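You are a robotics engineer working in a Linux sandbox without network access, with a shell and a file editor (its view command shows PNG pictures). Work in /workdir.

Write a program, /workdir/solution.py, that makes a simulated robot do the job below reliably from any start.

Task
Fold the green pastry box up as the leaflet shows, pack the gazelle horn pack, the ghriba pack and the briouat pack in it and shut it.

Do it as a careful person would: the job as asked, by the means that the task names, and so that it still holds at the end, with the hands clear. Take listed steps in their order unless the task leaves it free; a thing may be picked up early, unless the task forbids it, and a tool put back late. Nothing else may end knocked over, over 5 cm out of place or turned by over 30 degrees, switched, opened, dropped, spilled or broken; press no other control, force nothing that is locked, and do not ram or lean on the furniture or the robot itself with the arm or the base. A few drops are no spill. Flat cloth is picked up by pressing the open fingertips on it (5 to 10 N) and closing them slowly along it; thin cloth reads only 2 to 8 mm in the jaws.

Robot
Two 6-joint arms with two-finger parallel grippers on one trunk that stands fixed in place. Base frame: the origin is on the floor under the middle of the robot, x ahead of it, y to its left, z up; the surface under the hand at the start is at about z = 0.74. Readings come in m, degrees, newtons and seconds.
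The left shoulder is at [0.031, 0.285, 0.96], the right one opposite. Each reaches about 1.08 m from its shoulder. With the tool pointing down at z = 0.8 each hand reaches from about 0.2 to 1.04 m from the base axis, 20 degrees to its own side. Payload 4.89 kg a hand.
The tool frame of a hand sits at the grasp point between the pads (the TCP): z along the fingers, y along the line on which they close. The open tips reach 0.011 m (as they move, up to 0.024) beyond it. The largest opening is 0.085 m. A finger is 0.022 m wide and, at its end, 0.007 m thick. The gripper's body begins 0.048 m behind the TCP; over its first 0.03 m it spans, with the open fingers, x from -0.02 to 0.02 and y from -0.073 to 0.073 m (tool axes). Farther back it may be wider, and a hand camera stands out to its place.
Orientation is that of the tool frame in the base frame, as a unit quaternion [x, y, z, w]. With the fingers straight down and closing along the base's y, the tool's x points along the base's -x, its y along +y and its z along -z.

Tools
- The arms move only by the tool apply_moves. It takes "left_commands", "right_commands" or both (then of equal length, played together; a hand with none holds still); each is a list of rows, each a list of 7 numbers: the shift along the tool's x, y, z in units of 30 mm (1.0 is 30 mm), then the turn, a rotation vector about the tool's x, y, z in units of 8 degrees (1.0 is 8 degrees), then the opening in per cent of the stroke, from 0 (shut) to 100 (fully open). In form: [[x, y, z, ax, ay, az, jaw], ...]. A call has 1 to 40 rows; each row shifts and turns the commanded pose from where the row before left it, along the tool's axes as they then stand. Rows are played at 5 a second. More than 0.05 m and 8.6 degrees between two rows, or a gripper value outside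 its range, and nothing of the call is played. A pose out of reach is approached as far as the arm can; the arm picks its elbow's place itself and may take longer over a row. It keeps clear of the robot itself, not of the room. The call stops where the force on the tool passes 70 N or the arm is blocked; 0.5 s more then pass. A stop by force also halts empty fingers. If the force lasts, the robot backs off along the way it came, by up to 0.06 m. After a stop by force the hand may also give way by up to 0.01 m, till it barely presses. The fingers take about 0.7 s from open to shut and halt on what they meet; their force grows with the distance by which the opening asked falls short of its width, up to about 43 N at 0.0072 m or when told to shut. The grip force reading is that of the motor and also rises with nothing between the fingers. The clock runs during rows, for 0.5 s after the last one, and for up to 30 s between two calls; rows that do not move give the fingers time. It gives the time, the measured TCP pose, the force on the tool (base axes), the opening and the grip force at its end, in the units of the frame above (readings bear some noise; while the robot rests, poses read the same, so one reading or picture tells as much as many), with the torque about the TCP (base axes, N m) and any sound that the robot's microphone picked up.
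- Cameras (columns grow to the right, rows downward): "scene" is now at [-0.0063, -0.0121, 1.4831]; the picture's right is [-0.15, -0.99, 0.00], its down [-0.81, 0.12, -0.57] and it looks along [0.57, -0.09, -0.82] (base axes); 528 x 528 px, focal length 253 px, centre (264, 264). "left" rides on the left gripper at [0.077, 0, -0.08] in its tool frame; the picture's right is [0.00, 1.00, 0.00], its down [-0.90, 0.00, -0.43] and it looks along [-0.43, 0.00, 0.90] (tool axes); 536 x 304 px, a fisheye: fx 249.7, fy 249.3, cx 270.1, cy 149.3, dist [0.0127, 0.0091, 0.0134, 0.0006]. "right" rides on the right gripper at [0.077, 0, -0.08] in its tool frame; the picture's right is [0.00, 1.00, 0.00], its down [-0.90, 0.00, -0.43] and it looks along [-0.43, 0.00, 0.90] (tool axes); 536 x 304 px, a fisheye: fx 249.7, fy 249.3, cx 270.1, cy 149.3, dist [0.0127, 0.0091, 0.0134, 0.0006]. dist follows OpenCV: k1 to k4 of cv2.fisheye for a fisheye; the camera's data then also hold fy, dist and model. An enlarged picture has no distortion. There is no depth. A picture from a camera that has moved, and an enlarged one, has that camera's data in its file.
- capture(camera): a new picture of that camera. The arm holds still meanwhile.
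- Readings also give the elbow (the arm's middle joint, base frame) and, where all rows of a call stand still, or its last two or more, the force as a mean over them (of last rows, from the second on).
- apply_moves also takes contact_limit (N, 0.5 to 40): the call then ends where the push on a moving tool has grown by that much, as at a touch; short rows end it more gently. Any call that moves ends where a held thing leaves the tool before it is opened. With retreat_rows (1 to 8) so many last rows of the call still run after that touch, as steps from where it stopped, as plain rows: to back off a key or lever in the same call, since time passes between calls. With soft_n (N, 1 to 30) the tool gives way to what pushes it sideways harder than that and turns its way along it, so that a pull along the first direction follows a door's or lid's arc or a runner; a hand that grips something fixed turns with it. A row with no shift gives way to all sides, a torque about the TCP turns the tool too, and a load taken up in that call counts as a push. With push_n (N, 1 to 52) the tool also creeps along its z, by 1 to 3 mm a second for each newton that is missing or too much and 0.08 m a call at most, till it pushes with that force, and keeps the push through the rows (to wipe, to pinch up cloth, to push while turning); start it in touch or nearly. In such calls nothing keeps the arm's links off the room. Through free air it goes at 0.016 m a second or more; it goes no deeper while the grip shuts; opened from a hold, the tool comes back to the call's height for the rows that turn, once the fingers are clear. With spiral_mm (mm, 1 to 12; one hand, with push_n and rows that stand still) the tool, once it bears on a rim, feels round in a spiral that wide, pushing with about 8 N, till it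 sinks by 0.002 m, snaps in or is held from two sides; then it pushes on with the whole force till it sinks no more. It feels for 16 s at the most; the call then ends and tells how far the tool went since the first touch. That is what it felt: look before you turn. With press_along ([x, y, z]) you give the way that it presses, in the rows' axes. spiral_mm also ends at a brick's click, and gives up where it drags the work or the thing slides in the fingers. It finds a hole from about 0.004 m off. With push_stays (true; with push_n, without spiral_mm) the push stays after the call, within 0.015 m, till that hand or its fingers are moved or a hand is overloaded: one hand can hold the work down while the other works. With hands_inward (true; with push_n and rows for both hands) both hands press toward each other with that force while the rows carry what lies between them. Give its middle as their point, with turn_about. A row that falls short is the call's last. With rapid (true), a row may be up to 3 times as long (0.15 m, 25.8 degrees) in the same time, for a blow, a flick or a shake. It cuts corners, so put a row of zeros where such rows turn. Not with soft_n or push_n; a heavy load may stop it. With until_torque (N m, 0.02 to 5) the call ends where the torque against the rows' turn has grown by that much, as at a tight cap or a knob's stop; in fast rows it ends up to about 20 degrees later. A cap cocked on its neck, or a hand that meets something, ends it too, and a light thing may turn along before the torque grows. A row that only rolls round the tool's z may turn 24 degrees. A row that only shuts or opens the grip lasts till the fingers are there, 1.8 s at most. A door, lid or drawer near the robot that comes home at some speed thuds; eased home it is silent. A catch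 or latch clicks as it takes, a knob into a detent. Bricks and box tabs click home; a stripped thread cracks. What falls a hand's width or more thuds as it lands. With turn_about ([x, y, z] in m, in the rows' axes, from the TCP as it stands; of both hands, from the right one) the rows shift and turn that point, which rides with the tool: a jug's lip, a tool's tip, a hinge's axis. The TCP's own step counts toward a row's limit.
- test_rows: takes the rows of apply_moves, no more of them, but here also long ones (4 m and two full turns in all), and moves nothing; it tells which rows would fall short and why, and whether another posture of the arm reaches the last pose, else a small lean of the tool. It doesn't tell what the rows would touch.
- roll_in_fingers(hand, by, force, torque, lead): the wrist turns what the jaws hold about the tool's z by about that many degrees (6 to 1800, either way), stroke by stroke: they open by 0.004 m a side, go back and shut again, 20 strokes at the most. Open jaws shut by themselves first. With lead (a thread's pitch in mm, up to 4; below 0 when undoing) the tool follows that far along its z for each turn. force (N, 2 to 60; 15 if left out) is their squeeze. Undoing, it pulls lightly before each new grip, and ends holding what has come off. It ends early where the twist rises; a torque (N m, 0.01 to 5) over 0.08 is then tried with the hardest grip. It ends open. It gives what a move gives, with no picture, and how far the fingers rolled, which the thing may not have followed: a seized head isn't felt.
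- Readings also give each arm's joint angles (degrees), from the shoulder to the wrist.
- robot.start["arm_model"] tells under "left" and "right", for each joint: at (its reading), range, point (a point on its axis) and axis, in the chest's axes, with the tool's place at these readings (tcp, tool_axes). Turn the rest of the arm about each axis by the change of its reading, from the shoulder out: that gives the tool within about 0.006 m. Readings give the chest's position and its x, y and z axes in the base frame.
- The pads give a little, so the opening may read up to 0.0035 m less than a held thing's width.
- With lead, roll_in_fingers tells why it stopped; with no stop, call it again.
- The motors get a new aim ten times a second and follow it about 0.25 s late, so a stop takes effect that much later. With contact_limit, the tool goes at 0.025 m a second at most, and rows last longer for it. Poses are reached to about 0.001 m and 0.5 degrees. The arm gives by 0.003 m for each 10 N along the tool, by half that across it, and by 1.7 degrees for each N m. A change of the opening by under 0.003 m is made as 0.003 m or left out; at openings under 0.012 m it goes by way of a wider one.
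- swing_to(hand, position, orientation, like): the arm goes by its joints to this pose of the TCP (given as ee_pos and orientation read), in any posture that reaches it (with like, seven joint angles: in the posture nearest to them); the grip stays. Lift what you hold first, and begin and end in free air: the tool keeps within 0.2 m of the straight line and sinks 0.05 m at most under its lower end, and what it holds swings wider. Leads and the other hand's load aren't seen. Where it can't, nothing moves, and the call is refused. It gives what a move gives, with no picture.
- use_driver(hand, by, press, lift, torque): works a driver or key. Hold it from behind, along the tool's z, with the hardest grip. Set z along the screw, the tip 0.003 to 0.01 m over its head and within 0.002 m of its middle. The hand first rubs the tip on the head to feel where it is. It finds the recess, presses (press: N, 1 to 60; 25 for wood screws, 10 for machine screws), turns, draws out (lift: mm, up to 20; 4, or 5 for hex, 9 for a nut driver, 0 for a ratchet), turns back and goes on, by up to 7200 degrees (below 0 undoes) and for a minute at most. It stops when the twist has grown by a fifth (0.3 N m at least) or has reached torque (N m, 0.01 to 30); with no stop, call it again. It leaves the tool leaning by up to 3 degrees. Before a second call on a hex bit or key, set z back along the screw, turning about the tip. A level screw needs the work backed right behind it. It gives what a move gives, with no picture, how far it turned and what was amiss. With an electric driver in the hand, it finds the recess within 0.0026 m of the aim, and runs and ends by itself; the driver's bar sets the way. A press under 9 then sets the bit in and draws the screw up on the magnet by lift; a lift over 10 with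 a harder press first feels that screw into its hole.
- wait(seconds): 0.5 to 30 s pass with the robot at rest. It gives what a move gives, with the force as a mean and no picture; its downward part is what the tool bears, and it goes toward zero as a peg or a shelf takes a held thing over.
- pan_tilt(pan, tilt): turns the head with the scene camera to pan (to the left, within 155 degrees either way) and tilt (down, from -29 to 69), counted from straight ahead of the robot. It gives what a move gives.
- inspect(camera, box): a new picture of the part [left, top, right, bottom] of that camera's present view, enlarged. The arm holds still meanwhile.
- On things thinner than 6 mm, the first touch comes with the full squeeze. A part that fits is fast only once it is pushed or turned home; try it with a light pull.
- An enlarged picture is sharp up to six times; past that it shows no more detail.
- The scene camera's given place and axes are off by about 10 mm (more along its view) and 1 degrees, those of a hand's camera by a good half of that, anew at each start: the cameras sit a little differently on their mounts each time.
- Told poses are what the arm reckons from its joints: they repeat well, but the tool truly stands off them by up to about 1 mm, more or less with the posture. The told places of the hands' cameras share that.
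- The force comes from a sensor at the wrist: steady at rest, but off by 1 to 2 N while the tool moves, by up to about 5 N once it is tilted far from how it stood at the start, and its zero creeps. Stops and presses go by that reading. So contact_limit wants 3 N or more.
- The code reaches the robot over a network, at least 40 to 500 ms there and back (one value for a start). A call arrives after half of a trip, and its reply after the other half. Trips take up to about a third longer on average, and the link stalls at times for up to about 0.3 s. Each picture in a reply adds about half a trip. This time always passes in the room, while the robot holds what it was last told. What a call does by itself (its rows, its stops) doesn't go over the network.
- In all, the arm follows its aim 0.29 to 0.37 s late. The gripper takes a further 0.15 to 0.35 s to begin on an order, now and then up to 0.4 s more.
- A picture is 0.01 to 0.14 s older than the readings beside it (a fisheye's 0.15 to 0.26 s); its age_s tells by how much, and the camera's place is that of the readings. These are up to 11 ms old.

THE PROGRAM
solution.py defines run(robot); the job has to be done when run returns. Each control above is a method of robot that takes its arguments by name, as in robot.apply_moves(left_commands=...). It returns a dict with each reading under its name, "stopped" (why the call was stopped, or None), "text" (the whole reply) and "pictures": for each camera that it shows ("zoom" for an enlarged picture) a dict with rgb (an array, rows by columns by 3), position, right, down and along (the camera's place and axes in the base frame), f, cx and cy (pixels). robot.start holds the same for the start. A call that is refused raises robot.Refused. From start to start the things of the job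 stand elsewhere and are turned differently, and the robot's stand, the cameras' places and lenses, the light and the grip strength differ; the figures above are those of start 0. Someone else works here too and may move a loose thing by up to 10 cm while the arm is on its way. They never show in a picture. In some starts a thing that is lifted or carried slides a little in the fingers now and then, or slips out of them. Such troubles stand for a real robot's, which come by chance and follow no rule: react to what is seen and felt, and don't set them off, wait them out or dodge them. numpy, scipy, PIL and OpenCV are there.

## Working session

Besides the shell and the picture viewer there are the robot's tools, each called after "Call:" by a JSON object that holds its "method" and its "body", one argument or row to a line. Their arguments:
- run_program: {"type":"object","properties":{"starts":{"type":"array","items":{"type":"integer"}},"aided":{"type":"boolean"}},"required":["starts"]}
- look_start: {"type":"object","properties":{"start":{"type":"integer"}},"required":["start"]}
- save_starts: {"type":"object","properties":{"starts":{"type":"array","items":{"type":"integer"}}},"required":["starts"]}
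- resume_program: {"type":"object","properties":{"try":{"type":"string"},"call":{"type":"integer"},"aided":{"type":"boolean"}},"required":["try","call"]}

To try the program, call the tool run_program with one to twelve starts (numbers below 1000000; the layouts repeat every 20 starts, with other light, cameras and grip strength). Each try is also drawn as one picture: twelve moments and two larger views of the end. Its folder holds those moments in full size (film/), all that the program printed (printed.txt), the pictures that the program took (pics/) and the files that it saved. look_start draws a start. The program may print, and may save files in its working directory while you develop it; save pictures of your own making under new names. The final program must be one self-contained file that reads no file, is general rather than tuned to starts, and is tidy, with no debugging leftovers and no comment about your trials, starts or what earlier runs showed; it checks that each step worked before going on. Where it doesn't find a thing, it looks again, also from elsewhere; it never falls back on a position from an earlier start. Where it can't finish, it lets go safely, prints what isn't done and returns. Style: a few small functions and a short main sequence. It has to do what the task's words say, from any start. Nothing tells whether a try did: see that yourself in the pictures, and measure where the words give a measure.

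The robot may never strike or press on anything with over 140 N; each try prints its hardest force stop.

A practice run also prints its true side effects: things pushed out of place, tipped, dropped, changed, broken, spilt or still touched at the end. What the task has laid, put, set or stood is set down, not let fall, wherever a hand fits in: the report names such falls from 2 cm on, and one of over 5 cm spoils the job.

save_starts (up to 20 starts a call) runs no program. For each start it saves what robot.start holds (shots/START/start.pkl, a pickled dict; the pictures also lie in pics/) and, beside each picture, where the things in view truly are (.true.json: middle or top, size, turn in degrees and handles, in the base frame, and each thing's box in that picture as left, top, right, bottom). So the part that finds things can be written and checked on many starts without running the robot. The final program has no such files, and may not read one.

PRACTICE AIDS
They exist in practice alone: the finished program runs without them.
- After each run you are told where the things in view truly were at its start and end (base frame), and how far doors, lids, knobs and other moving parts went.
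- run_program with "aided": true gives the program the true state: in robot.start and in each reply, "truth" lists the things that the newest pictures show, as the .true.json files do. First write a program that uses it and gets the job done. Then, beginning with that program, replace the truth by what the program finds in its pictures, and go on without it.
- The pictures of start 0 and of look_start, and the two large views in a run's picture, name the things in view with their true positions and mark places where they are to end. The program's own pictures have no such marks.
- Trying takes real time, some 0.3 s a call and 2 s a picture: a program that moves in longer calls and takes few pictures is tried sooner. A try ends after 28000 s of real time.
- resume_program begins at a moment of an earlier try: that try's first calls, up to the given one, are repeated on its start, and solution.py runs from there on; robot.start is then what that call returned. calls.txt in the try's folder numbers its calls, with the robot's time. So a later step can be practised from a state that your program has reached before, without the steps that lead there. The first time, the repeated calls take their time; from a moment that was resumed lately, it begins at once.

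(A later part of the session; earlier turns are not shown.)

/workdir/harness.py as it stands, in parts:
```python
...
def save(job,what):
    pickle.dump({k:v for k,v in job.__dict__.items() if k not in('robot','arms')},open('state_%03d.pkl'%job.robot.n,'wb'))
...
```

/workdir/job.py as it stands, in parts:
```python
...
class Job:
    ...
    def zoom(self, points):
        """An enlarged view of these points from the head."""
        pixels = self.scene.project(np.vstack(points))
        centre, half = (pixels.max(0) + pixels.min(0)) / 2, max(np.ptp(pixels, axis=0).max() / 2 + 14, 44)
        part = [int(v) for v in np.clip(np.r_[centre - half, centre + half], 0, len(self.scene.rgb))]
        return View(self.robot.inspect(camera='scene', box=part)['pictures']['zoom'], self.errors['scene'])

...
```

View /workdir/runs/072_start72/film.png

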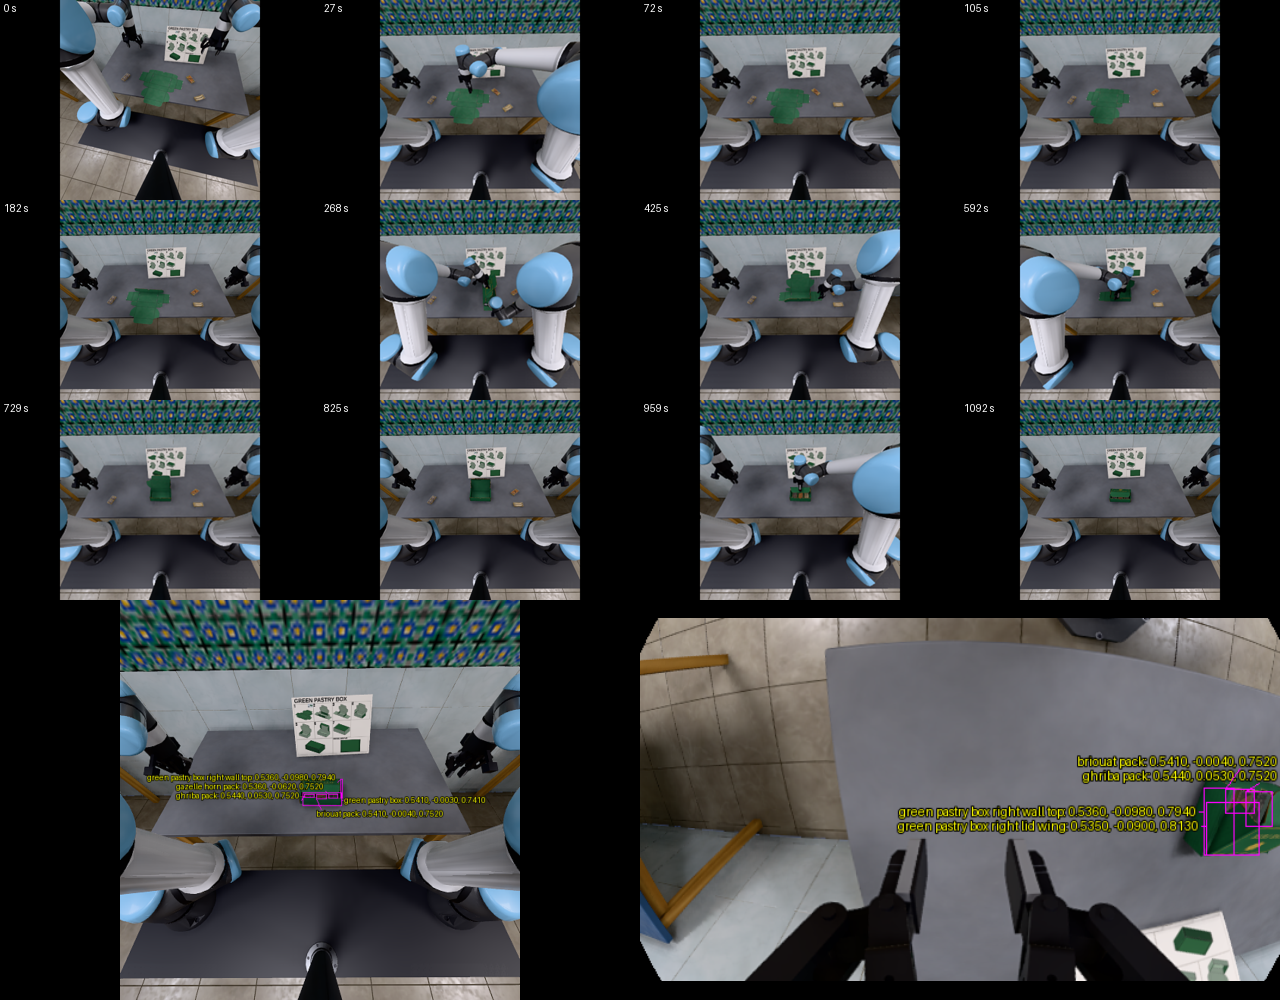

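```bash
cd /workdir && cat job.py
```

```text
from sight import *
from scipy.optimize import linear_sum_assignment

# ---- What is known of the job, and how a step is checked ----

SIDES = {1: 'right', -1: 'left'}
CREASES = ('front', 'back', *[(name, s) for name in ('back ear', 'front ear', 'outer', 'wing') for s in SIDES],
           'lid', 'flap')


class Unfinished(Exception):
    """A step of the job could not be done."""


def locked_by(s):
    """The creases that stand square once the side wall on the right (1) or the left (-1) is rolled over."""
    return ['front', *[(name, s) for name in ('front ear', 'back ear', 'outer', 'rim', 'inner')]]


def states_of(fold):
    """The states that a crease may be found in, with those that go along with it; first the one aimed at."""
    name, s = (fold, 0) if isinstance(fold, str) else fold
    if name in ('front', 'back'):
        walls = [{fold: a, (name + ' ear', 1): -13 * (a > 60), (name + ' ear', -1): -13 * (a > 60), 'floor': 0}
                 for a in (87, *range(0, 105, 2))]
        return walls + [{**wall, 'floor': wall[fold]} for wall in walls if name == 'back' and 3 < wall[fold] < 30]
    if name == 'outer':
        straight = [(a, 0, 0) for a in range(0, 56, 2)]
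        sprung = [(a, b, c) for a in range(42, 70, 4) for b in (8, 29, 50) for c in (8, 28, 48, 68)]
        loose = [{fold: a, ('rim', s): b, ('inner', s): c} for a, b, c in straight + sprung]
        return [dict.fromkeys(locked_by(s)[1:], 90), *loose]
    if name == 'lid':
        return [{'lid': a, 'flap': flap} for a in range(90, -1, -2)
                for flap in ((100 - a / 8, 25) if a > 66 else (25, 40, 55))]
    if name == 'flap':
        return [{fold: a} for a in (42, *range(-6, 52, 3))]
    return [{fold: a} for a in (88, *range(-18, 111, 3))]


def read(view, box, folds):
    """The box as the view shows it, with these creases read anew and the others that can still give adjusted."""
    for fold in folds:
        box = scan(view, box, states_of(fold))
    locked = [name for s in SIDES if box['outer', s] > 80 for name in locked_by(s)] + ['back'] * int(box['flap'] > 15)
    box = box.changed(dict.fromkeys(locked, 90))
    free = [name for name in NAMES if name in folds or abs(box[name]) > 3 and name not in locked]
    return fit(view, box, free, (10, 6, 3))


class Job:
    """The robot, and what it knows of the table, the box and the packs."""

    def __init__(self, robot):
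        self.robot, self.arms = robot, Arms(robot)
        self.errors = dict.fromkeys(('scene', *HANDS), np.zeros(6))
        self.box = Box({'x': 600, 'y': 0, 'yaw': 0})
        self.scene = self.table = None
        self.stations, self.packed, self.attempt = [], [], 0

    def view(self, camera):
        return View(self.robot.capture(camera=camera)['pictures'][camera], self.errors[camera])

    def overlook(self, pan=0):
        self.robot.pan_tilt(pan=pan, tilt=56)
        self.arms.wait(1)
        self.scene = self.view('scene')

    def zoom(self, points):
        """An enlarged view of these points from the head."""
        pixels = self.scene.project(np.vstack(points))
        centre, half = (pixels.max(0) + pixels.min(0)) / 2, max(np.ptp(pixels, axis=0).max() / 2 + 14, 44)
        part = [int(v) for v in np.clip(np.r_[centre - half, centre + half], 0, len(self.scene.rgb))]
        return View(self.robot.inspect(camera='scene', box=part)['pictures']['zoom'], self.errors['scene'])

    def measure(self, box, folds):
        """How well the box is seen about where it is expected, and that box, with these creases read anew."""
        shapes = [box.changed(state) for fold in folds for state in states_of(fold)[::3]] + [box]
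        view = self.zoom([outline for shape in shapes for outline in shape.outlines()])
        hoped = box.changed(item for fold in folds for item in states_of(fold)[0].items())
        seen = [read(view, start, folds) for start in (fit(view, hoped), read(view, box, folds))]
        return max(((agreement(view, box), box) for box in seen), key=lambda rated: rated[0])

    def look(self, *folds):
        """Measure the box anew; if it is not as expected, search for it, from other angles too."""
        sure, box = self.measure(self.box, folds)
        worked = tuple(fold for fold in CREASES if fold in folds or abs(self.box[fold]) > 8)
        for pan, creases in ((0, folds), (0, worked), (15, worked), (-15, worked)):
            if sure < .8:
                self.overlook(pan)
                found = self.measure(search(self.scene, box), creases)
                sure, box = max((sure, box), found, key=lambda rated: rated[0])
        if sure < .5:
            raise Unfinished('the box cannot be made out')
        self.box = box

    def check_box(self):
        """With a hand over the box: it must still stand where it was measured."""
        view = self.zoom(self.box.outlines())
        seen = fit(view, self.box, reaches=(10, 4))
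        if np.linalg.norm(seen.o - self.box.o) > 4 or abs(seen.yaw - self.box.yaw) > 2 or agreement(view, seen) < .4:
            raise Trouble('the box has moved')

    def approach(self, hand, pose, height):
        """Bring a hand to the box; the first one to come checks that the box is still there."""
        first = all(aim.p[2] > PARKED - 10 for aim in self.arms.aim.values())
        self.arms.travel(TABLE + height, **{hand: pose})
        if first:
            self.check_box()

    def loose_packs(self):
        """The frames, by kind, of the packs that lie on the table."""
        kinds = [kind for kind in PASTRIES if kind not in self.packed]
        for pan in (0, 15, -15):
            self.overlook(pan)
            packs, costs = [], []
            for near in spot_packs(self.scene, self.table):
                view = self.zoom([near.o])
                pack = fit_pack(view, near)
                if pack and not self.is_packed(pack) and all(np.linalg.norm(pack.o - other.o) > 40 for other in packs):
                    packs.append(pack)
                    costs.append([unlikeness(view, pack)[kind] for kind in kinds])
            if len(packs) >= len(kinds):
                break
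        pairs = zip(*linear_sum_assignment(np.reshape(costs, (len(packs), len(kinds)))))
        return {kinds[j]: packs[i] for i, j in pairs}

    def is_packed(self, pack):
        return self.box['outer', 1] > 80 and np.all(abs(self.box.local(pack.o)[:2]) < 100)

    def count_packed(self):
        """How many packs' worth of the box's floor is covered."""
        top = Top(self.zoom(self.box.outlines()), self.box.o, (400, 400), 2, 16)
        x, y, _ = np.moveaxis(self.box.local(top.points), -1, 0)
        return np.mean(top.green[(abs(x) < 85) & (abs(y - 10) < 22)] < .06) * 170 / PACK_WIDTH

    def step(self, what, done, action, *args, folds=(), tries=5):
        """Repeat the action, with the box at its station, till the pictures show that it is done."""
        for attempt in range(tries):
            if done():
                return
            self.attempt = attempt
            try:
                if 'front' not in folds and self.box['lid'] < 15 and not stands_at(self.box, self.stations[0]):
                    carry_box(self)
                action(self, *args)
                self.arms.park()
            except (Trouble, self.robot.Refused) as trouble:
                print(f'{what}: {trouble}')
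                self.arms.retreat()
            self.look(*folds)
        if not done():
            raise Unfinished(what)

    def fold(self, what, folds, least, action, *args, tries=5):
        """A step that is done when these creases rest at `least` degrees or more."""
        self.step(what, lambda: min(self.box[fold] for fold in folds) >= least, action, *args, folds=folds, tries=tries)


def survey(job):
    """Find the blank, set the three cameras right on it, and measure the table."""
    job.arms.park()
    for pan in (0, 0, 15, -15):
        job.overlook(pan)
        job.box = search(job.scene, job.box)
        views = [('scene', job.zoom(job.box.outlines()))]
        for hand in HANDS:
            for camera in np.array([70, 225]) * SIDE[hand]:
                over = job.box.point((0, 70, 220)) + 40 * heading(camera)
                job.arms.travel(over[2], **{hand: Pose(over, attitude(camera), 85)})
                job.arms.wait(.5)
                views.append((hand, job.view(hand)))
            job.arms.park(hand)
        box, errors = calibrate(views, job.box)
        if min(agreement(view, box) for _, view in views) > .6:
            job.box, job.errors = box, errors
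            job.overlook()
            job.table = Table(job.scene)
            job.look()
            return
    raise Unfinished('the cameras do not agree on the blank')


# ---- Moving the packs and the box ----

PACK_GRIP = attitude(0, 15, 0)
OVER_LID = 280  # height at which a hand clears the upright lid


def stations_on(table):
    """Where the box is worked on: side-on for its back wall, then with its front to the robot."""
    return [Frame(min(max(600, table.edge + 160), table.foot(-150, -10) - 220), -80, 0),
            Frame(max(min(580, table.foot(-280, 280) - 260), table.edge + 110), 0, -90)]


def stands_at(box, station):
    return np.linalg.norm(box.o - station.o) < 30 and abs(wrap(box.yaw - station.yaw)) < 8


def way_to(box, station, table):
    """The box's places on its way to a station, drawn back wherever it would come near the leaflet."""
    turn, way = wrap(station.yaw - box.yaw), []
    count = int(max(abs(turn) / 5, np.linalg.norm(station.o - box.o) / 15)) + 1
    for i in range(1, count + 1):
        x, y, _ = box.o + (station.o - box.o) * i / count
        there = box.changed({'x': x, 'y': y, 'yaw': box.yaw + turn * i / count})
        corners = np.vstack(there.outlines())
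        excess = np.max(corners[:, 0] - np.interp(corners[:, 1], table.top.y, table.back)) + 8
        way.append(there.changed({'x': x - np.clip(excess, 0, 30 * i)}))
    return way


def rectangle(frame, x0, x1, y0, y1):
    return np.array([frame.point((x, y, 0)) for x, y in ((x0, y0), (x1, y0), (x1, y1), (x0, y1))])


def room_needed(job):
    """For each place on the table, its distance from what the box and the hands are going to sweep."""
    box = job.box
    areas = [rectangle(box, -30, 90, -185, 0), rectangle(job.stations[-1], -290, 290, -150, 150)]
    if len(job.stations) > 1:
        areas.append(rectangle(job.stations[0], -85, 5, 0, 460))
    for station in job.stations:
        way = way_to(box, station, job.table)
        areas += [outline for there in way for outline in there.outlines()]
        box = way[-1].changed({'front': 90, 'back': 90})
    return job.table.top.clearance(job.table.top.paint(areas) > 0)


def grip_on(pack, height, gap=39):
    return pack.pose((0, 0, height), PACK_GRIP, gap)


def pick_up(job, pack):
    """Take a pack by its long sides and lift it a little; gives the hand, and the pack's frame as it is held."""
    arms = job.arms
    options = [(hand, Frame(*pack.o[:2], pack.yaw + turn)) for hand in HANDS for turn in (0, 180)]
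    hand, pack = max(options, key=lambda o: min(ease(o[0], [grip_on(o[1], 9)]), 60) + o[1].o[1] * SIDE[o[0]] / 8)
    arms.travel(TABLE + 130, **{hand: grip_on(pack, 70, 85)})
    arms.wait(.5)
    pack = fit_pack(job.view(hand), pack)
    if pack is None:
        raise Trouble('the pack has moved')
    arms.go(hand, grip_on(pack, 32, 70))
    if arms.go(hand, grip_on(pack, 9, 70), step=5, contact_limit=8):
        raise Trouble('the fingers came down on something')
    arms.jaws(hand, 39)
    if not arms.holds_pack(hand):
        raise Trouble('the fingers missed the pack')
    arms.go(hand, grip_on(pack, 36), step=15)
    return hand, pack


def set_down(arms, hand, place, height, gap):
    arms.go(hand, grip_on(place, height), step=5, contact_limit=6)
    arms.jaws(hand, gap)


def free_spot(table, room, pack, packs):
    """The nearest bare place for this pack that is out of the way, clear of the others and easy to reach."""
    places = table.top.points
    free = (room > 65) & (table.top.clearance(~table.bare) > 60)
    free &= np.hypot(places[..., 0] - 60, abs(places[..., 1]) - 420) > 390
    for other in packs:
        free &= (np.linalg.norm(places - other.o, axis=-1) > 125) | (other is pack)
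    return min(places[free], key=lambda p: np.linalg.norm(p - pack.o), default=None)


def put_aside(job, pack, spot):
    hand, _ = pick_up(job, pack)
    goal = max((Frame(*spot[:2], yaw) for yaw in range(90, 271, 10)), key=lambda f: ease(hand, [grip_on(f, 9)]))
    job.arms.travel(0, **{hand: grip_on(goal, 36)})
    set_down(job.arms, hand, goal, 9, 68)
    job.arms.withdraw(hand, 50 * UP)
    job.arms.park(hand)


def make_room(job):
    """Move aside the packs that lie in the way."""
    places, room = job.table.top.points, room_needed(job)
    for _ in range(6):
        packs = list(job.loose_packs().values())
        in_way = [p for p in packs if room[np.all(abs(p.local(places)[..., :2]) < (48, 25), -1)].min() < 8]
        spot = free_spot(job.table, room, in_way[0], packs) if in_way else None
        if spot is None:
            return
        try:
            put_aside(job, in_way[0], spot)
        except Trouble as trouble:
            print(f'moving a pack aside: {trouble}')
            job.arms.retreat()


def pinch_front(job, hand, x, R, height):
    """Take the upright front wall between the fingertips."""
    job.approach(hand, job.box.pose((x, -61, 68), R, 44), OVER_LID)
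    job.arms.go(hand, job.box.pose((x, -61, height), R, 44), step=20)
    if job.arms.jaws(hand, 0) < 1:
        raise Trouble('the fingers missed the front wall')


def carry_box(job):
    """Take the box by its front wall and slide it to its station."""
    make_room(job)
    job.look()
    arms, way = job.arms, way_to(job.box, job.stations[0], job.table)

    def path(x, camera):
        return [there.pose((x, -61, 29), attitude(camera)) for there in [job.box, *way]]
    options = [(hand, x, camera) for hand in HANDS for x, camera in ((45, 180), (-45, 0))]
    hand, x, camera = max(options, key=lambda option: ease(option[0], path(*option[1:])))
    pinch_front(job, hand, x, attitude(camera), 27)
    arms.go(hand, *path(x, camera), step=30)
    job.box = way[-1]
    arms.shift(hand, -2 * UP)
    arms.jaws(hand, 45)
    arms.withdraw(hand, 50 * UP)
    arms.park(hand)
    job.look()
    if not stands_at(job.box, job.stations[0]):
        raise Trouble('the box slid in the fingers')


# ---- Folding ----
# Card springs back, so each crease is bent well past square and held there for a while.

FINGER_SIDE = (-11, 0, 0)


def hold(job, hand, point, R, newtons, gap, height=140):
    """Press the card onto the table with this hand."""
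    job.approach(hand, job.box.pose((*point, 45), R, gap), height)
    job.arms.shift(hand, -28 * UP, step=15)
    job.arms.press(hand, -UP, newtons, 11)
    if job.arms.force(hand)[2] < newtons / 2:
        raise Trouble('the holding hand found no hold')


def behind(box, hinge, out, into, radius, angle, R):
< truncated lines 339-427 >
...."""
    arms, box, peak = job.arms, job.box, 149 + 2 * job.attempt
    if box['back'] < 10:
        return crease_back(job)

    def at(radius, angle):
        R = attitude(90, np.interp(angle, (70, 130), (52, 28)), 90)
        return behind(box, (-40, 59, HALF_CARD), (0, 1, 0), UP, radius, angle, R)

    def arc(radius, *angles):
        return [at(radius, t) for a, b in zip(angles, angles[1:]) for t in span(a, b)]
    hold(job, 'right', (-155, -15), attitude(180, 28, 180), 30, 50)
    arms.travel(TABLE + 90, left=at(185, 12).moved(45 * box.R[:, 1]))
    arms.go('left', *arc(185, 12, 80, 17), *arc(128, 17, 135, 55), step=30)
    arms.go('left', *arc(47, 50, 125), *map(at, np.linspace(47, 40, 5), np.linspace(125, peak, 5)), step=15)
    arms.wait(25)
    arms.go('left', *arc(45, peak, 65))
    arms.withdraw('left', box.R @ (0, 70, 50))
    arms.let_go('right')


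def hands_for(s):
    """The hand that holds and the hand that works, for the box's right side (1) or its left side (-1)."""
    return HANDS[::s]


def sweep_in(job, hand, s, fold, hinge, radius, start, peak, height):
    """Fold an ear or a wing inward past the upright and hold it there, so that it springs back to square."""
    arms, box = job.arms, job.box
    axes, origin = (part[NAMES.index(PANELS[fold][0])] for part in box.placings())
    hinge, into = box.local(axes @ (*hinge, 0) + origin), axes[:, 2] @ box.R

    def at(angle):
        if fold[0] == 'front ear':
            R = attitude(mirrored(s, -105), 30, mirrored(s, -5))
        else:
            R = attitude(mirrored(s, -80), 40, mirrored(s, np.interp(angle, (30, 130), (10, -30))))
        return behind(box, hinge, (s, 0, 0), into, radius, angle, R)
    arms.travel(TABLE + height, **{hand: at(start).moved(50 * s * box.R[:, 0])})
    arms.go(hand, *map(at, span(start, peak, 11)), step=15)
    arms.wait(15)
    arms.go(hand, *map(at, span(peak, 60, 18)), at(60).moved(box.R @ (45 * s, 0, 15)))


def fold_ears(job, s):
    holder, worker = hands_for(s)
    hold(job, holder, (-175 * s, 0), attitude(mirrored(s, 180), 20, mirrored(s, 180)), 30, 66)
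    for ear, y in (('back ear', 73), ('front ear', -73)):
        if job.box[ear, s] < 75:
            sweep_in(job, worker, s, (ear, s), (95 * s, y), 38, -42, 148 + 3 * job.attempt, 120)
    job.arms.let_go(holder)


def crease_side(job, s):
    """Tip the box onto this side's outer wall, so that the wall keeps off the table afterwards."""
    arms, box, hand = job.arms, job.box, hands_for(s)[1]
    R = attitude(mirrored(s, 0), 20, mirrored(s, 180))
    job.approach(hand, box.pose((50 * s, -61, 68), R, 40), 130)
    arms.go(hand, box.pose((70 * s, -60, 16), R, 40), step=20)
    if arms.jaws(hand, 0) < 1:
        raise Trouble('the fingers missed the front wall')
    start, hinge = arms.aim[hand], box.point((98.3 * s, 0, HALF_CARD))

    def at(angle):
        turn = rot(box.R[:, 1] * s, angle)
        return Pose(hinge + turn @ (start.p - hinge) + min(angle / 5, 4) * UP, turn @ start.R, 0)
    arms.go(hand, *map(at, span(0, 58)), *map(at, span(58, 0)))
    arms.jaws(hand, 40)
    arms.withdraw(hand, -60 * start.R[:, 2])


def across_side(box, s, x, z, lean, gap, finger=1):
    """The hand over a side wall, with the tip of its inner (1) or outer (-1) finger at this point."""
    R = attitude(-90, lean, mirrored(s, 0))
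    return box.pose(np.array([x * s, 0, z]) + finger * R[:, 1] * np.sign(R[0, 1] * s) * gap / 2, R, gap)


def raising(box, s, angle, radius, lean, gap, finger=1):
    """A fingertip behind the outer wall, which has risen by `angle`."""
    c, n, _ = heading(angle)
    x, z = 98.3 + radius * c + HALF_CARD * n, HALF_CARD + radius * n - HALF_CARD * c
    return across_side(box, s, x, z, lean, gap, finger)


def rolling(box, s, angle, shut=False):
    """The inner finger turns the inner wall over the rim to `angle`, while the outer finger backs the outer wall."""
    (c, n, _), radius = heading(angle), np.interp(angle, (150, 180, 212, 225, 240), (17, 13, 13, 30, 48))
    x, z = 97 + radius * c + 3 * n, 55 + radius * n - 3 * c
    lean, outside = np.interp(angle, (215, 240), (40, 12)), np.interp(angle, (130, 190), (106, 100))
    return across_side(box, s, x, z, lean, 0 if shut else (outside - x) / np.cos(np.radians(lean)))


def bend_rim(arms, hand, box, s):
    """Raise a side wall and bend it over at its rim: first with shut fingers, as one alone would curl."""
    if box['outer', s] < 35:
        arc = [(a, np.interp(a, (35, 80), (95, 70))) for a in span(6, 90, 10)]
    else:
        arc = [(a, 42) for a in span(25, 80, 10)]
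    path = [raising(box, s, a, radius, np.interp(a, (40, 90), (45, 40)), 0) for a, radius in arc]
    path += [rolling(box, s, a, shut=True) for a in (*span(90, 150), 128, 106)]
    arms.travel(TABLE + 110, **{hand: path[0].moved(45 * s * box.R[:, 0])})
    arms.go(hand, *path, step=12, brushing=True)
    arms.go(hand, rolling(box, s, 106), brushing=True)
    arms.go(hand, *[rolling(box, s, a) for a in span(114, 212)], step=12, brushing=True)


def gather_side(arms, hand, box, s):
    """Raise a side wall that has sprung out again, from astride it, and bend it over at its rim."""
    path = [across_side(box, s, 146, 24, 40, 85, -1)]
    path += [raising(box, s, a, 42, np.interp(a, (60, 89), (40, 50)), 85, -1) for a in span(42, 89)]
    path += [across_side(box, s, 101, 42, np.interp(gap, (36, 85), (40, 50)), gap, -1) for gap in span(79, 27, 6)]
    arms.travel(TABLE + 150, **{hand: path[0].moved(-60 * path[0].R[:, 2])})
    arms.go(hand, *path, *[rolling(box, s, a) for a in span(190, 212)], step=12, brushing=True)


def lock_side(arms, hand, box, s):
    """Pinch the inner wall against the outer one, then press on the rim till both tabs have clicked home."""
    astride, arms.clicks = box.pose((94 * s, 0, 8), attitude(-90), 18), 0
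    with contextlib.suppress(Trouble):
        arms.go(hand, astride, step=5, brushing=True)
    for gap in (0, 12, 20):
        with contextlib.suppress(Trouble):
            arms.jaws(hand, gap)
    arms.shift(hand, 77 * UP, step=15, brushing=True)
    arms.jaws(hand, 0)
    arms.go(hand, box.pose((93 * s, 0, 63), attitude(-90)))
    for newtons in (25, 35):
        arms.press(hand, -UP, newtons, 14)
        if arms.clicks >= 2:
            break
    arms.wait(8)
    arms.withdraw(hand, 40 * UP)


def roll_side(job, s):
    """Raise the outer wall, roll the inner wall over the ears and lock it."""
    arms, box, (holder, worker) = job.arms, job.box, hands_for(s)
    if box['outer', s] < 10:
        return crease_side(job, s)
    hold(job, holder, (-18 * s, -6), attitude(mirrored(s, 180), 30, mirrored(s, 180)), 25, 16)
    (bend_rim if box['rim', s] + box['inner', s] < 50 else gather_side)(arms, worker, box, s)
    arms.wait(12)
    path = [rolling(box, s, a) for a in span(212, 240, 5)]
    arms.go(worker, *path, across_side(box, s, 73, 9, 0, 27), step=12, brushing=True)
    lock_side(arms, worker, box, s)
    arms.let_go(holder)


def on_lid(box, x, y):
    """A point of the lid's plane, given as on the flat blank, in the box's frame."""
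    return box.local(box.place(np.array([[x, y, 0.]]), [NAMES.index('lid')])[0])


def fold_wing(job, s):
    """Hold the upright lid from above, and sweep its wing in."""
    arms, box, (holder, worker) = job.arms, job.box, hands_for(s)
    R = attitude(mirrored(s, 180), 15, mirrored(s, 180))
    job.approach(holder, box.pose(on_lid(box, -25 * s, 284), R, 50), 270)
    arms.go(holder, box.pose(on_lid(box, -10 * s, 211), R, 50))
    if arms.jaws(holder, 0) < 1:
        raise Trouble('the fingers missed the lid')
    sweep_in(job, worker, s, ('wing', s), (87 * s, 181), 30, -30, 155 + 3 * job.attempt, 160)
    arms.jaws(holder, 45)
    arms.withdraw(holder, -75 * arms.aim[holder].R[:, 2])


def fold_flap(job):
    """Pinch the flap and bend it partly: what spring is left in it later keeps the lid shut."""
    arms, box, peak = job.arms, job.box, 76 + 2 * job.attempt
    hold(job, 'left', (-15, -24), attitude(200, 24, 225), 22, 0, 160)
    crease = on_lid(box, 40, 226.6)

    def at(angle, radius=7, gap=0):
        R = attitude(0, angle, -90)
        return box.pose(crease - radius * R[:, 2], R, gap)
    start = max(box['flap'], 0)
    arms.travel(PARKED, right=at(start, 60, 45))
    arms.go('right', at(start, 7, 45))
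    if arms.jaws('right', 0) < 1:
        raise Trouble('the fingers missed the flap')
    arms.go('right', *map(at, span(start, peak)))
    arms.wait(12)
    arms.go('right', *map(at, span(peak, 40)))
    arms.jaws('right', 30)
    arms.go('right', at(40, 70, 30))
    arms.park('right')
    arms.let_go('left')


# ---- Packing ----

SLOTS = dict(zip(PASTRIES, (43, -43, 0)))  # where each pack goes, along the box


def in_box(box, x, y=4):
    """The frame of a pack that lies across the box."""
    return Frame(*box.point((x, y, 0))[:2], box.yaw - 90)


def spread_packs(job, hand):
    """Push the two outer packs apart, so that the third fits between them with the fingers."""
    arms, middle = job.arms, in_box(job.box, 0)
    job.approach(hand, grip_on(in_box(job.box, 0, -20), 75, 0), 130)
    arms.go(hand, grip_on(middle, 40, 0), step=20)
    if not arms.go(hand, grip_on(middle, 11, 0), step=5, contact_limit=5):
        arms.go(hand, *[grip_on(middle, 11, gap) for gap in (15, 25, 31, 37)])
        arms.jaws(hand, 25)
    arms.go(hand, grip_on(middle, 40, 25), grip_on(in_box(job.box, 0, -20), 80, 25), step=20)
    arms.park(hand)


def pack_in(job, kind):
    """Carry a pack low to the box's side, lift it in over the front wall and set it down."""
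    arms, box, x = job.arms, job.box, SLOTS[kind]
    if x == 0:
        spread_packs(job, 'right')
    pack = job.loose_packs().get(kind)
    if pack is None:
        raise Trouble('it is not to be seen')
    hand, pack = pick_up(job, pack)
    beside = np.copysign(250, box.local(pack.o)[0])
    arms.travel(0, **{hand: grip_on(in_box(box, beside, -40), 36)})
    job.check_box()
    arms.go(hand, *[grip_on(in_box(box, *p), 75) for p in ((beside * .75, -65), (x, -65), (x, 4))], step=25)
    arms.go(hand, grip_on(in_box(box, x), 40), step=20)
    set_down(arms, hand, in_box(box, x), 12.5 if x else 18.5, 50)
    arms.go(hand, grip_on(in_box(box, x), 40, 50), grip_on(in_box(box, x, -20), 90, 50), step=20)


# ---- Shutting ----

HINGE = np.array([0, 59, 54.5])
LID_DEPTH = 114.6
CRADLE = 36  # opening that spans the flap's crease


def leaning(degrees):
    """In the box's frame, the way up, leant over toward the front."""
    return rot('x', degrees) @ UP


def on_lid_top(fold, back):
    """With the lid shut by `fold` degrees, the point of its top that lies `back` from the flap's crease."""
    return HINGE + (LID_DEPTH - back) * leaning(fold) + HALF_CARD * leaning(fold - 90)


def on_flap(fold, tuck, radius):
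    """With the flap tucked by `tuck` degrees, the point of its outside that lies `radius` from its crease."""
    return HINGE + LID_DEPTH * leaning(fold) + radius * leaning(fold + tuck) + HALF_CARD * leaning(fold + tuck - 90)


def by_finger(box, tip, which, lean, gap):
    """The hand over the lid, with the tip of its front (1) or rear (-1) finger at this point."""
    return box.pose(tip - which * gap / 2 * leaning(90 + lean), attitude(0, lean, -90), gap)


def cradling(box, fold, tuck, gap):
    """The front fingertip holds the flap tucked in, and the rear one lies on the lid."""
    tip = on_flap(fold, tuck, 30)
    depth = (on_lid_top(fold, 0) - tip) @ leaning(fold - 90)
    return by_finger(box, tip, 1, fold - np.degrees(np.arccos(depth / gap)), gap)


def backstop(box, x, y):
    """Shut fingers behind the box, which keep it from sliding away."""
    return box.pose((x, y, 30), attitude(180, 25, 90))


def cradle_flap(job):
    """Tuck the flap under with one fingertip and close the other onto the lid; gives the gap between them."""
    arms, box = job.arms, job.box

    def tucking(tuck, gap=60):
        tip = on_flap(np.interp(tuck, (35, 63), (0, 4)), tuck, np.interp(tuck, (60, 105), (34, 30)))
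        return by_finger(box, tip, 1, -28, gap)
    job.approach('right', tucking(15).moved(30 * UP), OVER_LID)
    path = [*map(tucking, span(15, 105)), *[tucking(105, gap) for gap in (52, 44, CRADLE)]]
    arms.go('right', *path, step=10, brushing=True)
    return arms.measured('right').gap


def shut_lid(job):
    """Cradle the flap's crease between the fingers, and swing the lid down till the flap is in the box."""
    arms, gap = job.arms, cradle_flap(job)
    path = [cradling(job.box, fold, 106, gap) for fold in span(4, 40, 4)]
    arms.go('right', *[pose.with_gap(CRADLE) for pose in path], step=10, brushing=True)
    box = Frame(*job.box.point((0, -2, 0))[:2], job.box.yaw)
    arms.travel(TABLE + 60, left=backstop(box, -230, 110))
    arms.go('left', backstop(box, 0, 110))
    arms.go('left', backstop(box, 0, 67.5), step=8, brushing=True)
    path = [cradling(box, fold, np.interp(fold, (40, 58), (106, 120)), gap) for fold in span(40, 71, 3)]
    path += [by_finger(box, on_lid_top(fold, 36), -1, np.interp(fold, (71, 78, 88), (32, 15, -5)), gap)
             for fold in span(73, 88, 2)]
    arms.go('right', *[pose.with_gap(CRADLE) for pose in path], step=4, brushing=True)
    arms.press('right', -UP, 8, 10)
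    arms.wait(20)
    arms.withdraw('right', 60 * UP)
    arms.go('left', backstop(box, 0, 110).moved(30 * UP), brushing=True)


# ---- The job, in the leaflet's order ----

def fold_walls(job):
    job.stations = stations_on(job.table)
    make_room(job)
    job.look()
    job.fold('raising the front wall', ['front'], 81, raise_front)
    job.fold('raising the back wall', ['back'], 80, raise_back)
    job.stations.pop(0)


def fold_sides(job):
    for s, side in SIDES.items():
        job.fold(f'folding in the {side} ears', [('back ear', s), ('front ear', s)], 75, fold_ears, s)
    for s, side in SIDES.items():
        job.fold(f'rolling the {side} wall over', [('outer', s)], 83, roll_side, s)


def fold_lid_edges(job):
    for s, side in SIDES.items():
        job.fold(f'folding the {side} wing', [('wing', s)], 85, fold_wing, s)
    job.fold('folding the flap', ['flap'], 25, fold_flap)


def fill(job):
    for kind in SLOTS:
        job.step(f'packing the {kind}', lambda: job.count_packed() > len(job.packed) + .5, pack_in, kind)
        job.packed.append(kind)


def close(job):
    job.fold('shutting the lid', ['lid'], 86, shut_lid, tries=3)


def run(robot):
    job = Job(robot)
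    stages = [survey, fold_walls, fold_sides, fold_lid_edges, fill, close]
    try:
        while stages:
            stages[0](job)
            stages.pop(0)
        print('The box is folded, packed and shut.')
    except (Unfinished, Trouble, robot.Refused) as reason:
        print(f'Stopped: {reason}. Not done:', ', '.join(stage.__name__.replace('_', ' ') for stage in stages))
        with contextlib.suppress(Trouble, robot.Refused):
            job.arms.retreat()
```

```bash
cd /workdir && cat pm.py; python3 - <<'E'
from PIL import Image,ImageDraw
import glob
d='runs/072_start72/pics/'
fs=sorted(glob.glob(d+'*zoom.png'))[-8:]
im=Image.new('RGB',(4*400,800))
for i,f in enumerate(fs):
    p=Image.open(f).convert('RGB').resize((400,400),Image.LANCZOS); ImageDraw.Draw(p).text((3,3),f[-12:],fill=(255,255,0)); im.paste(p,(i%4*400,i//4*400))
im.save('pics/c72.png')
E
sed -n 415,440p runs/072_start72/calls.txt; cat harness.py; cat show.sh
```

```text
import sys,glob
from PIL import Image,ImageDraw
d,a,b=sys.argv[1],int(sys.argv[2]),int(sys.argv[3]); S=int(sys.argv[4]) if len(sys.argv)>4 else 255; C=1280//S
fs=[f for f in sorted(glob.glob('/workdir/runs/%s/pics/*zoom.png'%d)) if a<=int(f.split('/')[-1][:3])<=b]
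im=Image.new('RGB',(C*S,(len(fs)+C-1)//C*S))
for i,f in enumerate(fs):
    p=Image.open(f).convert('RGB').resize((S,S),Image.LANCZOS); ImageDraw.Draw(p).text((3,3),f.split('/')[-1][:3],fill=(255,0,0)); im.paste(p,(i%C*S,i//C*S))
im.save('/workdir/pics/m.png'); print([f.split('/')[-1][:3] for f in fs])
415 916.6 s apply_moves
416 918.3 s apply_moves
417 920.5 s apply_moves
418 921.9 s apply_moves
419 924.4 s apply_moves
420 925.4 s apply_moves
421 925.4 s inspect
422 929.2 s apply_moves
423 930.4 s apply_moves
424 932.1 s apply_moves
425 933.9 s apply_moves
426 935.6 s apply_moves
427 939.6 s apply_moves
428 940.5 s apply_moves
429 940.6 s inspect
430 940.9 s inspect
431 944.7 s apply_moves
432 945.6 s apply_moves
433 945.7 s inspect
434 950.1 s apply_moves
435 954.3 s apply_moves
436 956.2 s apply_moves
437 957.6 s apply_moves
438 958.9 s apply_moves
439 960.2 s apply_moves
440 961.6 s apply_moves
"""Dev wrapper: logs truth vs. vision, saves named pictures, pickles the state at each step for resumes."""
import os,sys,pickle,time,traceback,glob,builtins
import job as J, core
from dev import log,ang,tframe,np,Image
from job import *
SHORT={'floor':'F','front':'FW','back':'BW','lid':'L','flap':'TF','front ear':'FE','back ear':'BE','wing':'LW','outer':'OW','rim':'WT','inner':'IW'}
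def short(n): return SHORT[n] if isinstance(n,str) else 'RL'[n[1]<0]+SHORT[n[0]]
_trace=open('trace.txt','a') if 'runs' in os.getcwd() else None
class Proxy:
    def __init__(s,r,n=0): s.r,s.n,s.truth,s.start,s.Refused,s.pic,s.t,s.T=r,n,[],r.start,r.Refused,None,0,{}
    def __getattr__(s,k):
        f=getattr(s.r,k)
        def call(**kw):
            s.n+=1; r=f(**kw); s.t=r.get('t',s.t)
            if 'left_ee_pos' in r: builtins.print(s.n,k[:5],'t%.0f'%s.t,*['%s %s F%s g%.1f'%(h[0],np.round(np.array(r[h+'_ee_pos'])*1000,1),np.round(r[h+'_ft_force'],1),r[h+'_grip_width']*1000) for h in HANDS if h+'_commands' in kw or k=='wait' or r[h+'_ee_pos'][2]<.99],r.get('stopped') or '',*[l for l in r['text'].split('\n') if l.startswith('heard') or 'out of reach' in l],file=_trace,flush=True)
            if r.get('pictures'): s.truth=r.get('truth',[]); s.last=list(r['pictures'].values())[0]; s.pic=s.last['rgb']
            if r.get('stopped') and 'contact_limit' not in kw and 'held thing' not in r['stopped']: log('   STOP',s.n,r['stopped'][:110])
            h=[l for l in r.get('text','').split('\n') if l.startswith('heard')]
            if h and ('thud' in h[0] or 'crack' in h[0]): log('   ',s.n,h[0])
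            return r
        return call
def tangles(T): return {''.join(w[0] for w in t['name'].replace('green pastry box','').split()).upper():t['now'] for t in T if 'now' in t}
def compare(job,folds=()):
    P=job.robot; b=job.box; o='(%.0f,%.0f,%.1f)'%(b['x'],b['y'],b['yaw']); A={}
    if any(t['name']=='green pastry box' for t in P.truth):
        f=tframe(P.truth); d=(b.o-f.o)@f.R; o+=' err %.1f %.1f %.1f'%(d[0],d[1],wrap(b.yaw-f.yaw)); A=tangles(P.truth)
    for n in NAMES:
        t=A.get(short(n))
        if n in folds or n=='floor' and b[n] or (t is not None and abs(t-b[n])>4): o+=' %s=%.0f'%(short(n),b[n])+('' if t is None else '/%.0f'%t)
    return o
ZTOP=110; count=[0]; T0=time.time()
def snap(job,name):
    Image.fromarray(job.robot.pic).save('%02d_%s.png'%(count[0],name)); count[0]+=1
def install(VERBOSE=False):
    look,check,step,measure,loose,cnt=Job.look,Job.check_box,Job.step,Job.measure,Job.loose_packs,Job.count_packed
    def measure2(job,box,folds):
        r=measure(job,box,folds); pickle.dump((job.robot.last,job.errors['scene'],box.values,folds,job.robot.truth),open('meas_%03d.pkl'%job.robot.n,'wb'))
        job.sure=r[0]
        if r[0]<.8: log('   measure %.2f'%r[0],job.robot.n,ang(job.robot.truth)); snap(job,'lost')
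        return r
    def look2(job,*folds):
        look(job,*folds)
        if folds or VERBOSE: log(' %d t%.0f r%.0f a%.2f'%(job.robot.n,job.robot.t,time.time()-T0,job.sure),compare(job,folds)); snap(job,'_'.join(map(short,folds)))
    def check2(job):
        try: check(job)
        except Trouble: log('   check',job.robot.n,compare(job)); snap(job,'moved'); raise
    def step2(job,what,done,action,*folds,**k):
        def action2(attempt):
            return action(attempt)
        save(job,what); log(what.split(' ',1)[1].replace('the ',''),'@',job.robot.n); step(job,what,done,action,*folds,**k)
    def loose2(job):
        r=loose(job); log('   packs',*['%s(%.0f,%.0f)'%(k[:3],*p.o[:2]) for k,p in r.items()]); return r
    def cnt2(job):
        r=cnt(job); T=job.robot.truth
        log('   count %.2f'%r,*['%s%s y%.0f t%s'%(t['name'][:3],job.box.local(np.array(t['centre'])*1000).round(),(t['yaw']-job.box.yaw+90)%180-90,t.get('tilt')) for t in T if t['name'].endswith('pack') and abs(job.box.local(np.array(t['centre'])*1000)[0])<100]); return r
    Job.look,Job.check_box,Job.step,Job.measure,Job.loose_packs,Job.count_packed=look2,check2,step2,measure2,loose2,cnt2
    J.print=lambda *a: (log('  >',*[str(x)[:150] for x in a]),builtins.print(*[str(x)[:100] for x in a]))
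def watch(name,parts=('L','TF','BW','FW'),cut=None):
    fn=getattr(J,name)
    def fn2(job,*a):
        go=job.arms.go
        def go2(hand,*p,**k):
            if cut and len(p)>cut and 'push_n' not in k:
                for a in range(0,len(p),cut): go2(hand,*p[a:a+cut],**k)
                return
            r=go(hand,*p,**k); job.zoom([job.box.point((x,y,z)) for x in(-130,130) for y,z in((-90,0),(60,ZTOP))]); A=tangles(job.robot.truth); snap(job,'w'); off=job.box.local(tframe(job.robot.truth).o)[:2].round() if any(t['name']=='green pastry box' for t in job.robot.truth) else ''
            log('   w',job.robot.n,hand[0],job.box.local(job.arms.tip(hand)).round(),(job.arms.force(hand)@job.box.R).round(),'g%.1f'%job.arms.measured(hand).gap,'touch'*r,off,*['%s=%.0f'%(k,A[k]) for k in parts if k in A]); return r
        job.arms.go=go2
        try: return fn(job,*a)
        finally: del job.arms.go
    setattr(J,name,fn2)
def save(job,what):
    pickle.dump({k:v for k,v in job.__dict__.items() if k not in('robot','arms')},open('state_%03d.pkl'%job.robot.n,'wb'))
def restore(robot,run,n,state=None):
    robot.start={**robot.start,**robot.wait(seconds=.5)}
    job=Job(Proxy(robot,n+1)); job.__dict__.update(pickle.load(open(glob.glob('/workdir/runs/%s*/state_%03d.pkl'%(run,state or n))[0],'rb'))); return job
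def guard(fn):
    def run(robot):
        try: fn(robot)
        except Exception: log('\n'.join([l.strip()[-70:] for l in traceback.format_exc().split('\n') if l.startswith('  File')][-5:]+traceback.format_exc().split('\n')[-2:]))
    return run
def full(VERBOSE=False):
    install(VERBOSE); return guard(lambda robot: J.run(Proxy(robot)))
def resumed(run,n,stage,VERBOSE=False,last='close',state=None,folds=None,**values):
    install(VERBOSE)
    def go(robot):
        job=restore(robot,run,n,state); names=['fold_walls','fold_sides','fold_lid_edges','fill','close']; job.box=job.box.changed(values)
        if folds: job.look(*folds)
        for s in names[names.index(stage):names.index(last)+1]: getattr(J,s)(job)
        log('END',job.robot.n,ang(job.robot.truth))
    return guard(go)
rm -f /workdir/pics/m.png; d=$(ls -d /workdir/runs/* | tail -1); echo $d; cat $d/log.txt | cut -c1-${W:-220}; tail -5 $d/printed.txt; python3 /workdir/mont.py ${1:-4} ${2:-400} $(ls -tr $d/*.png | grep -v film) 2>/dev/null
```

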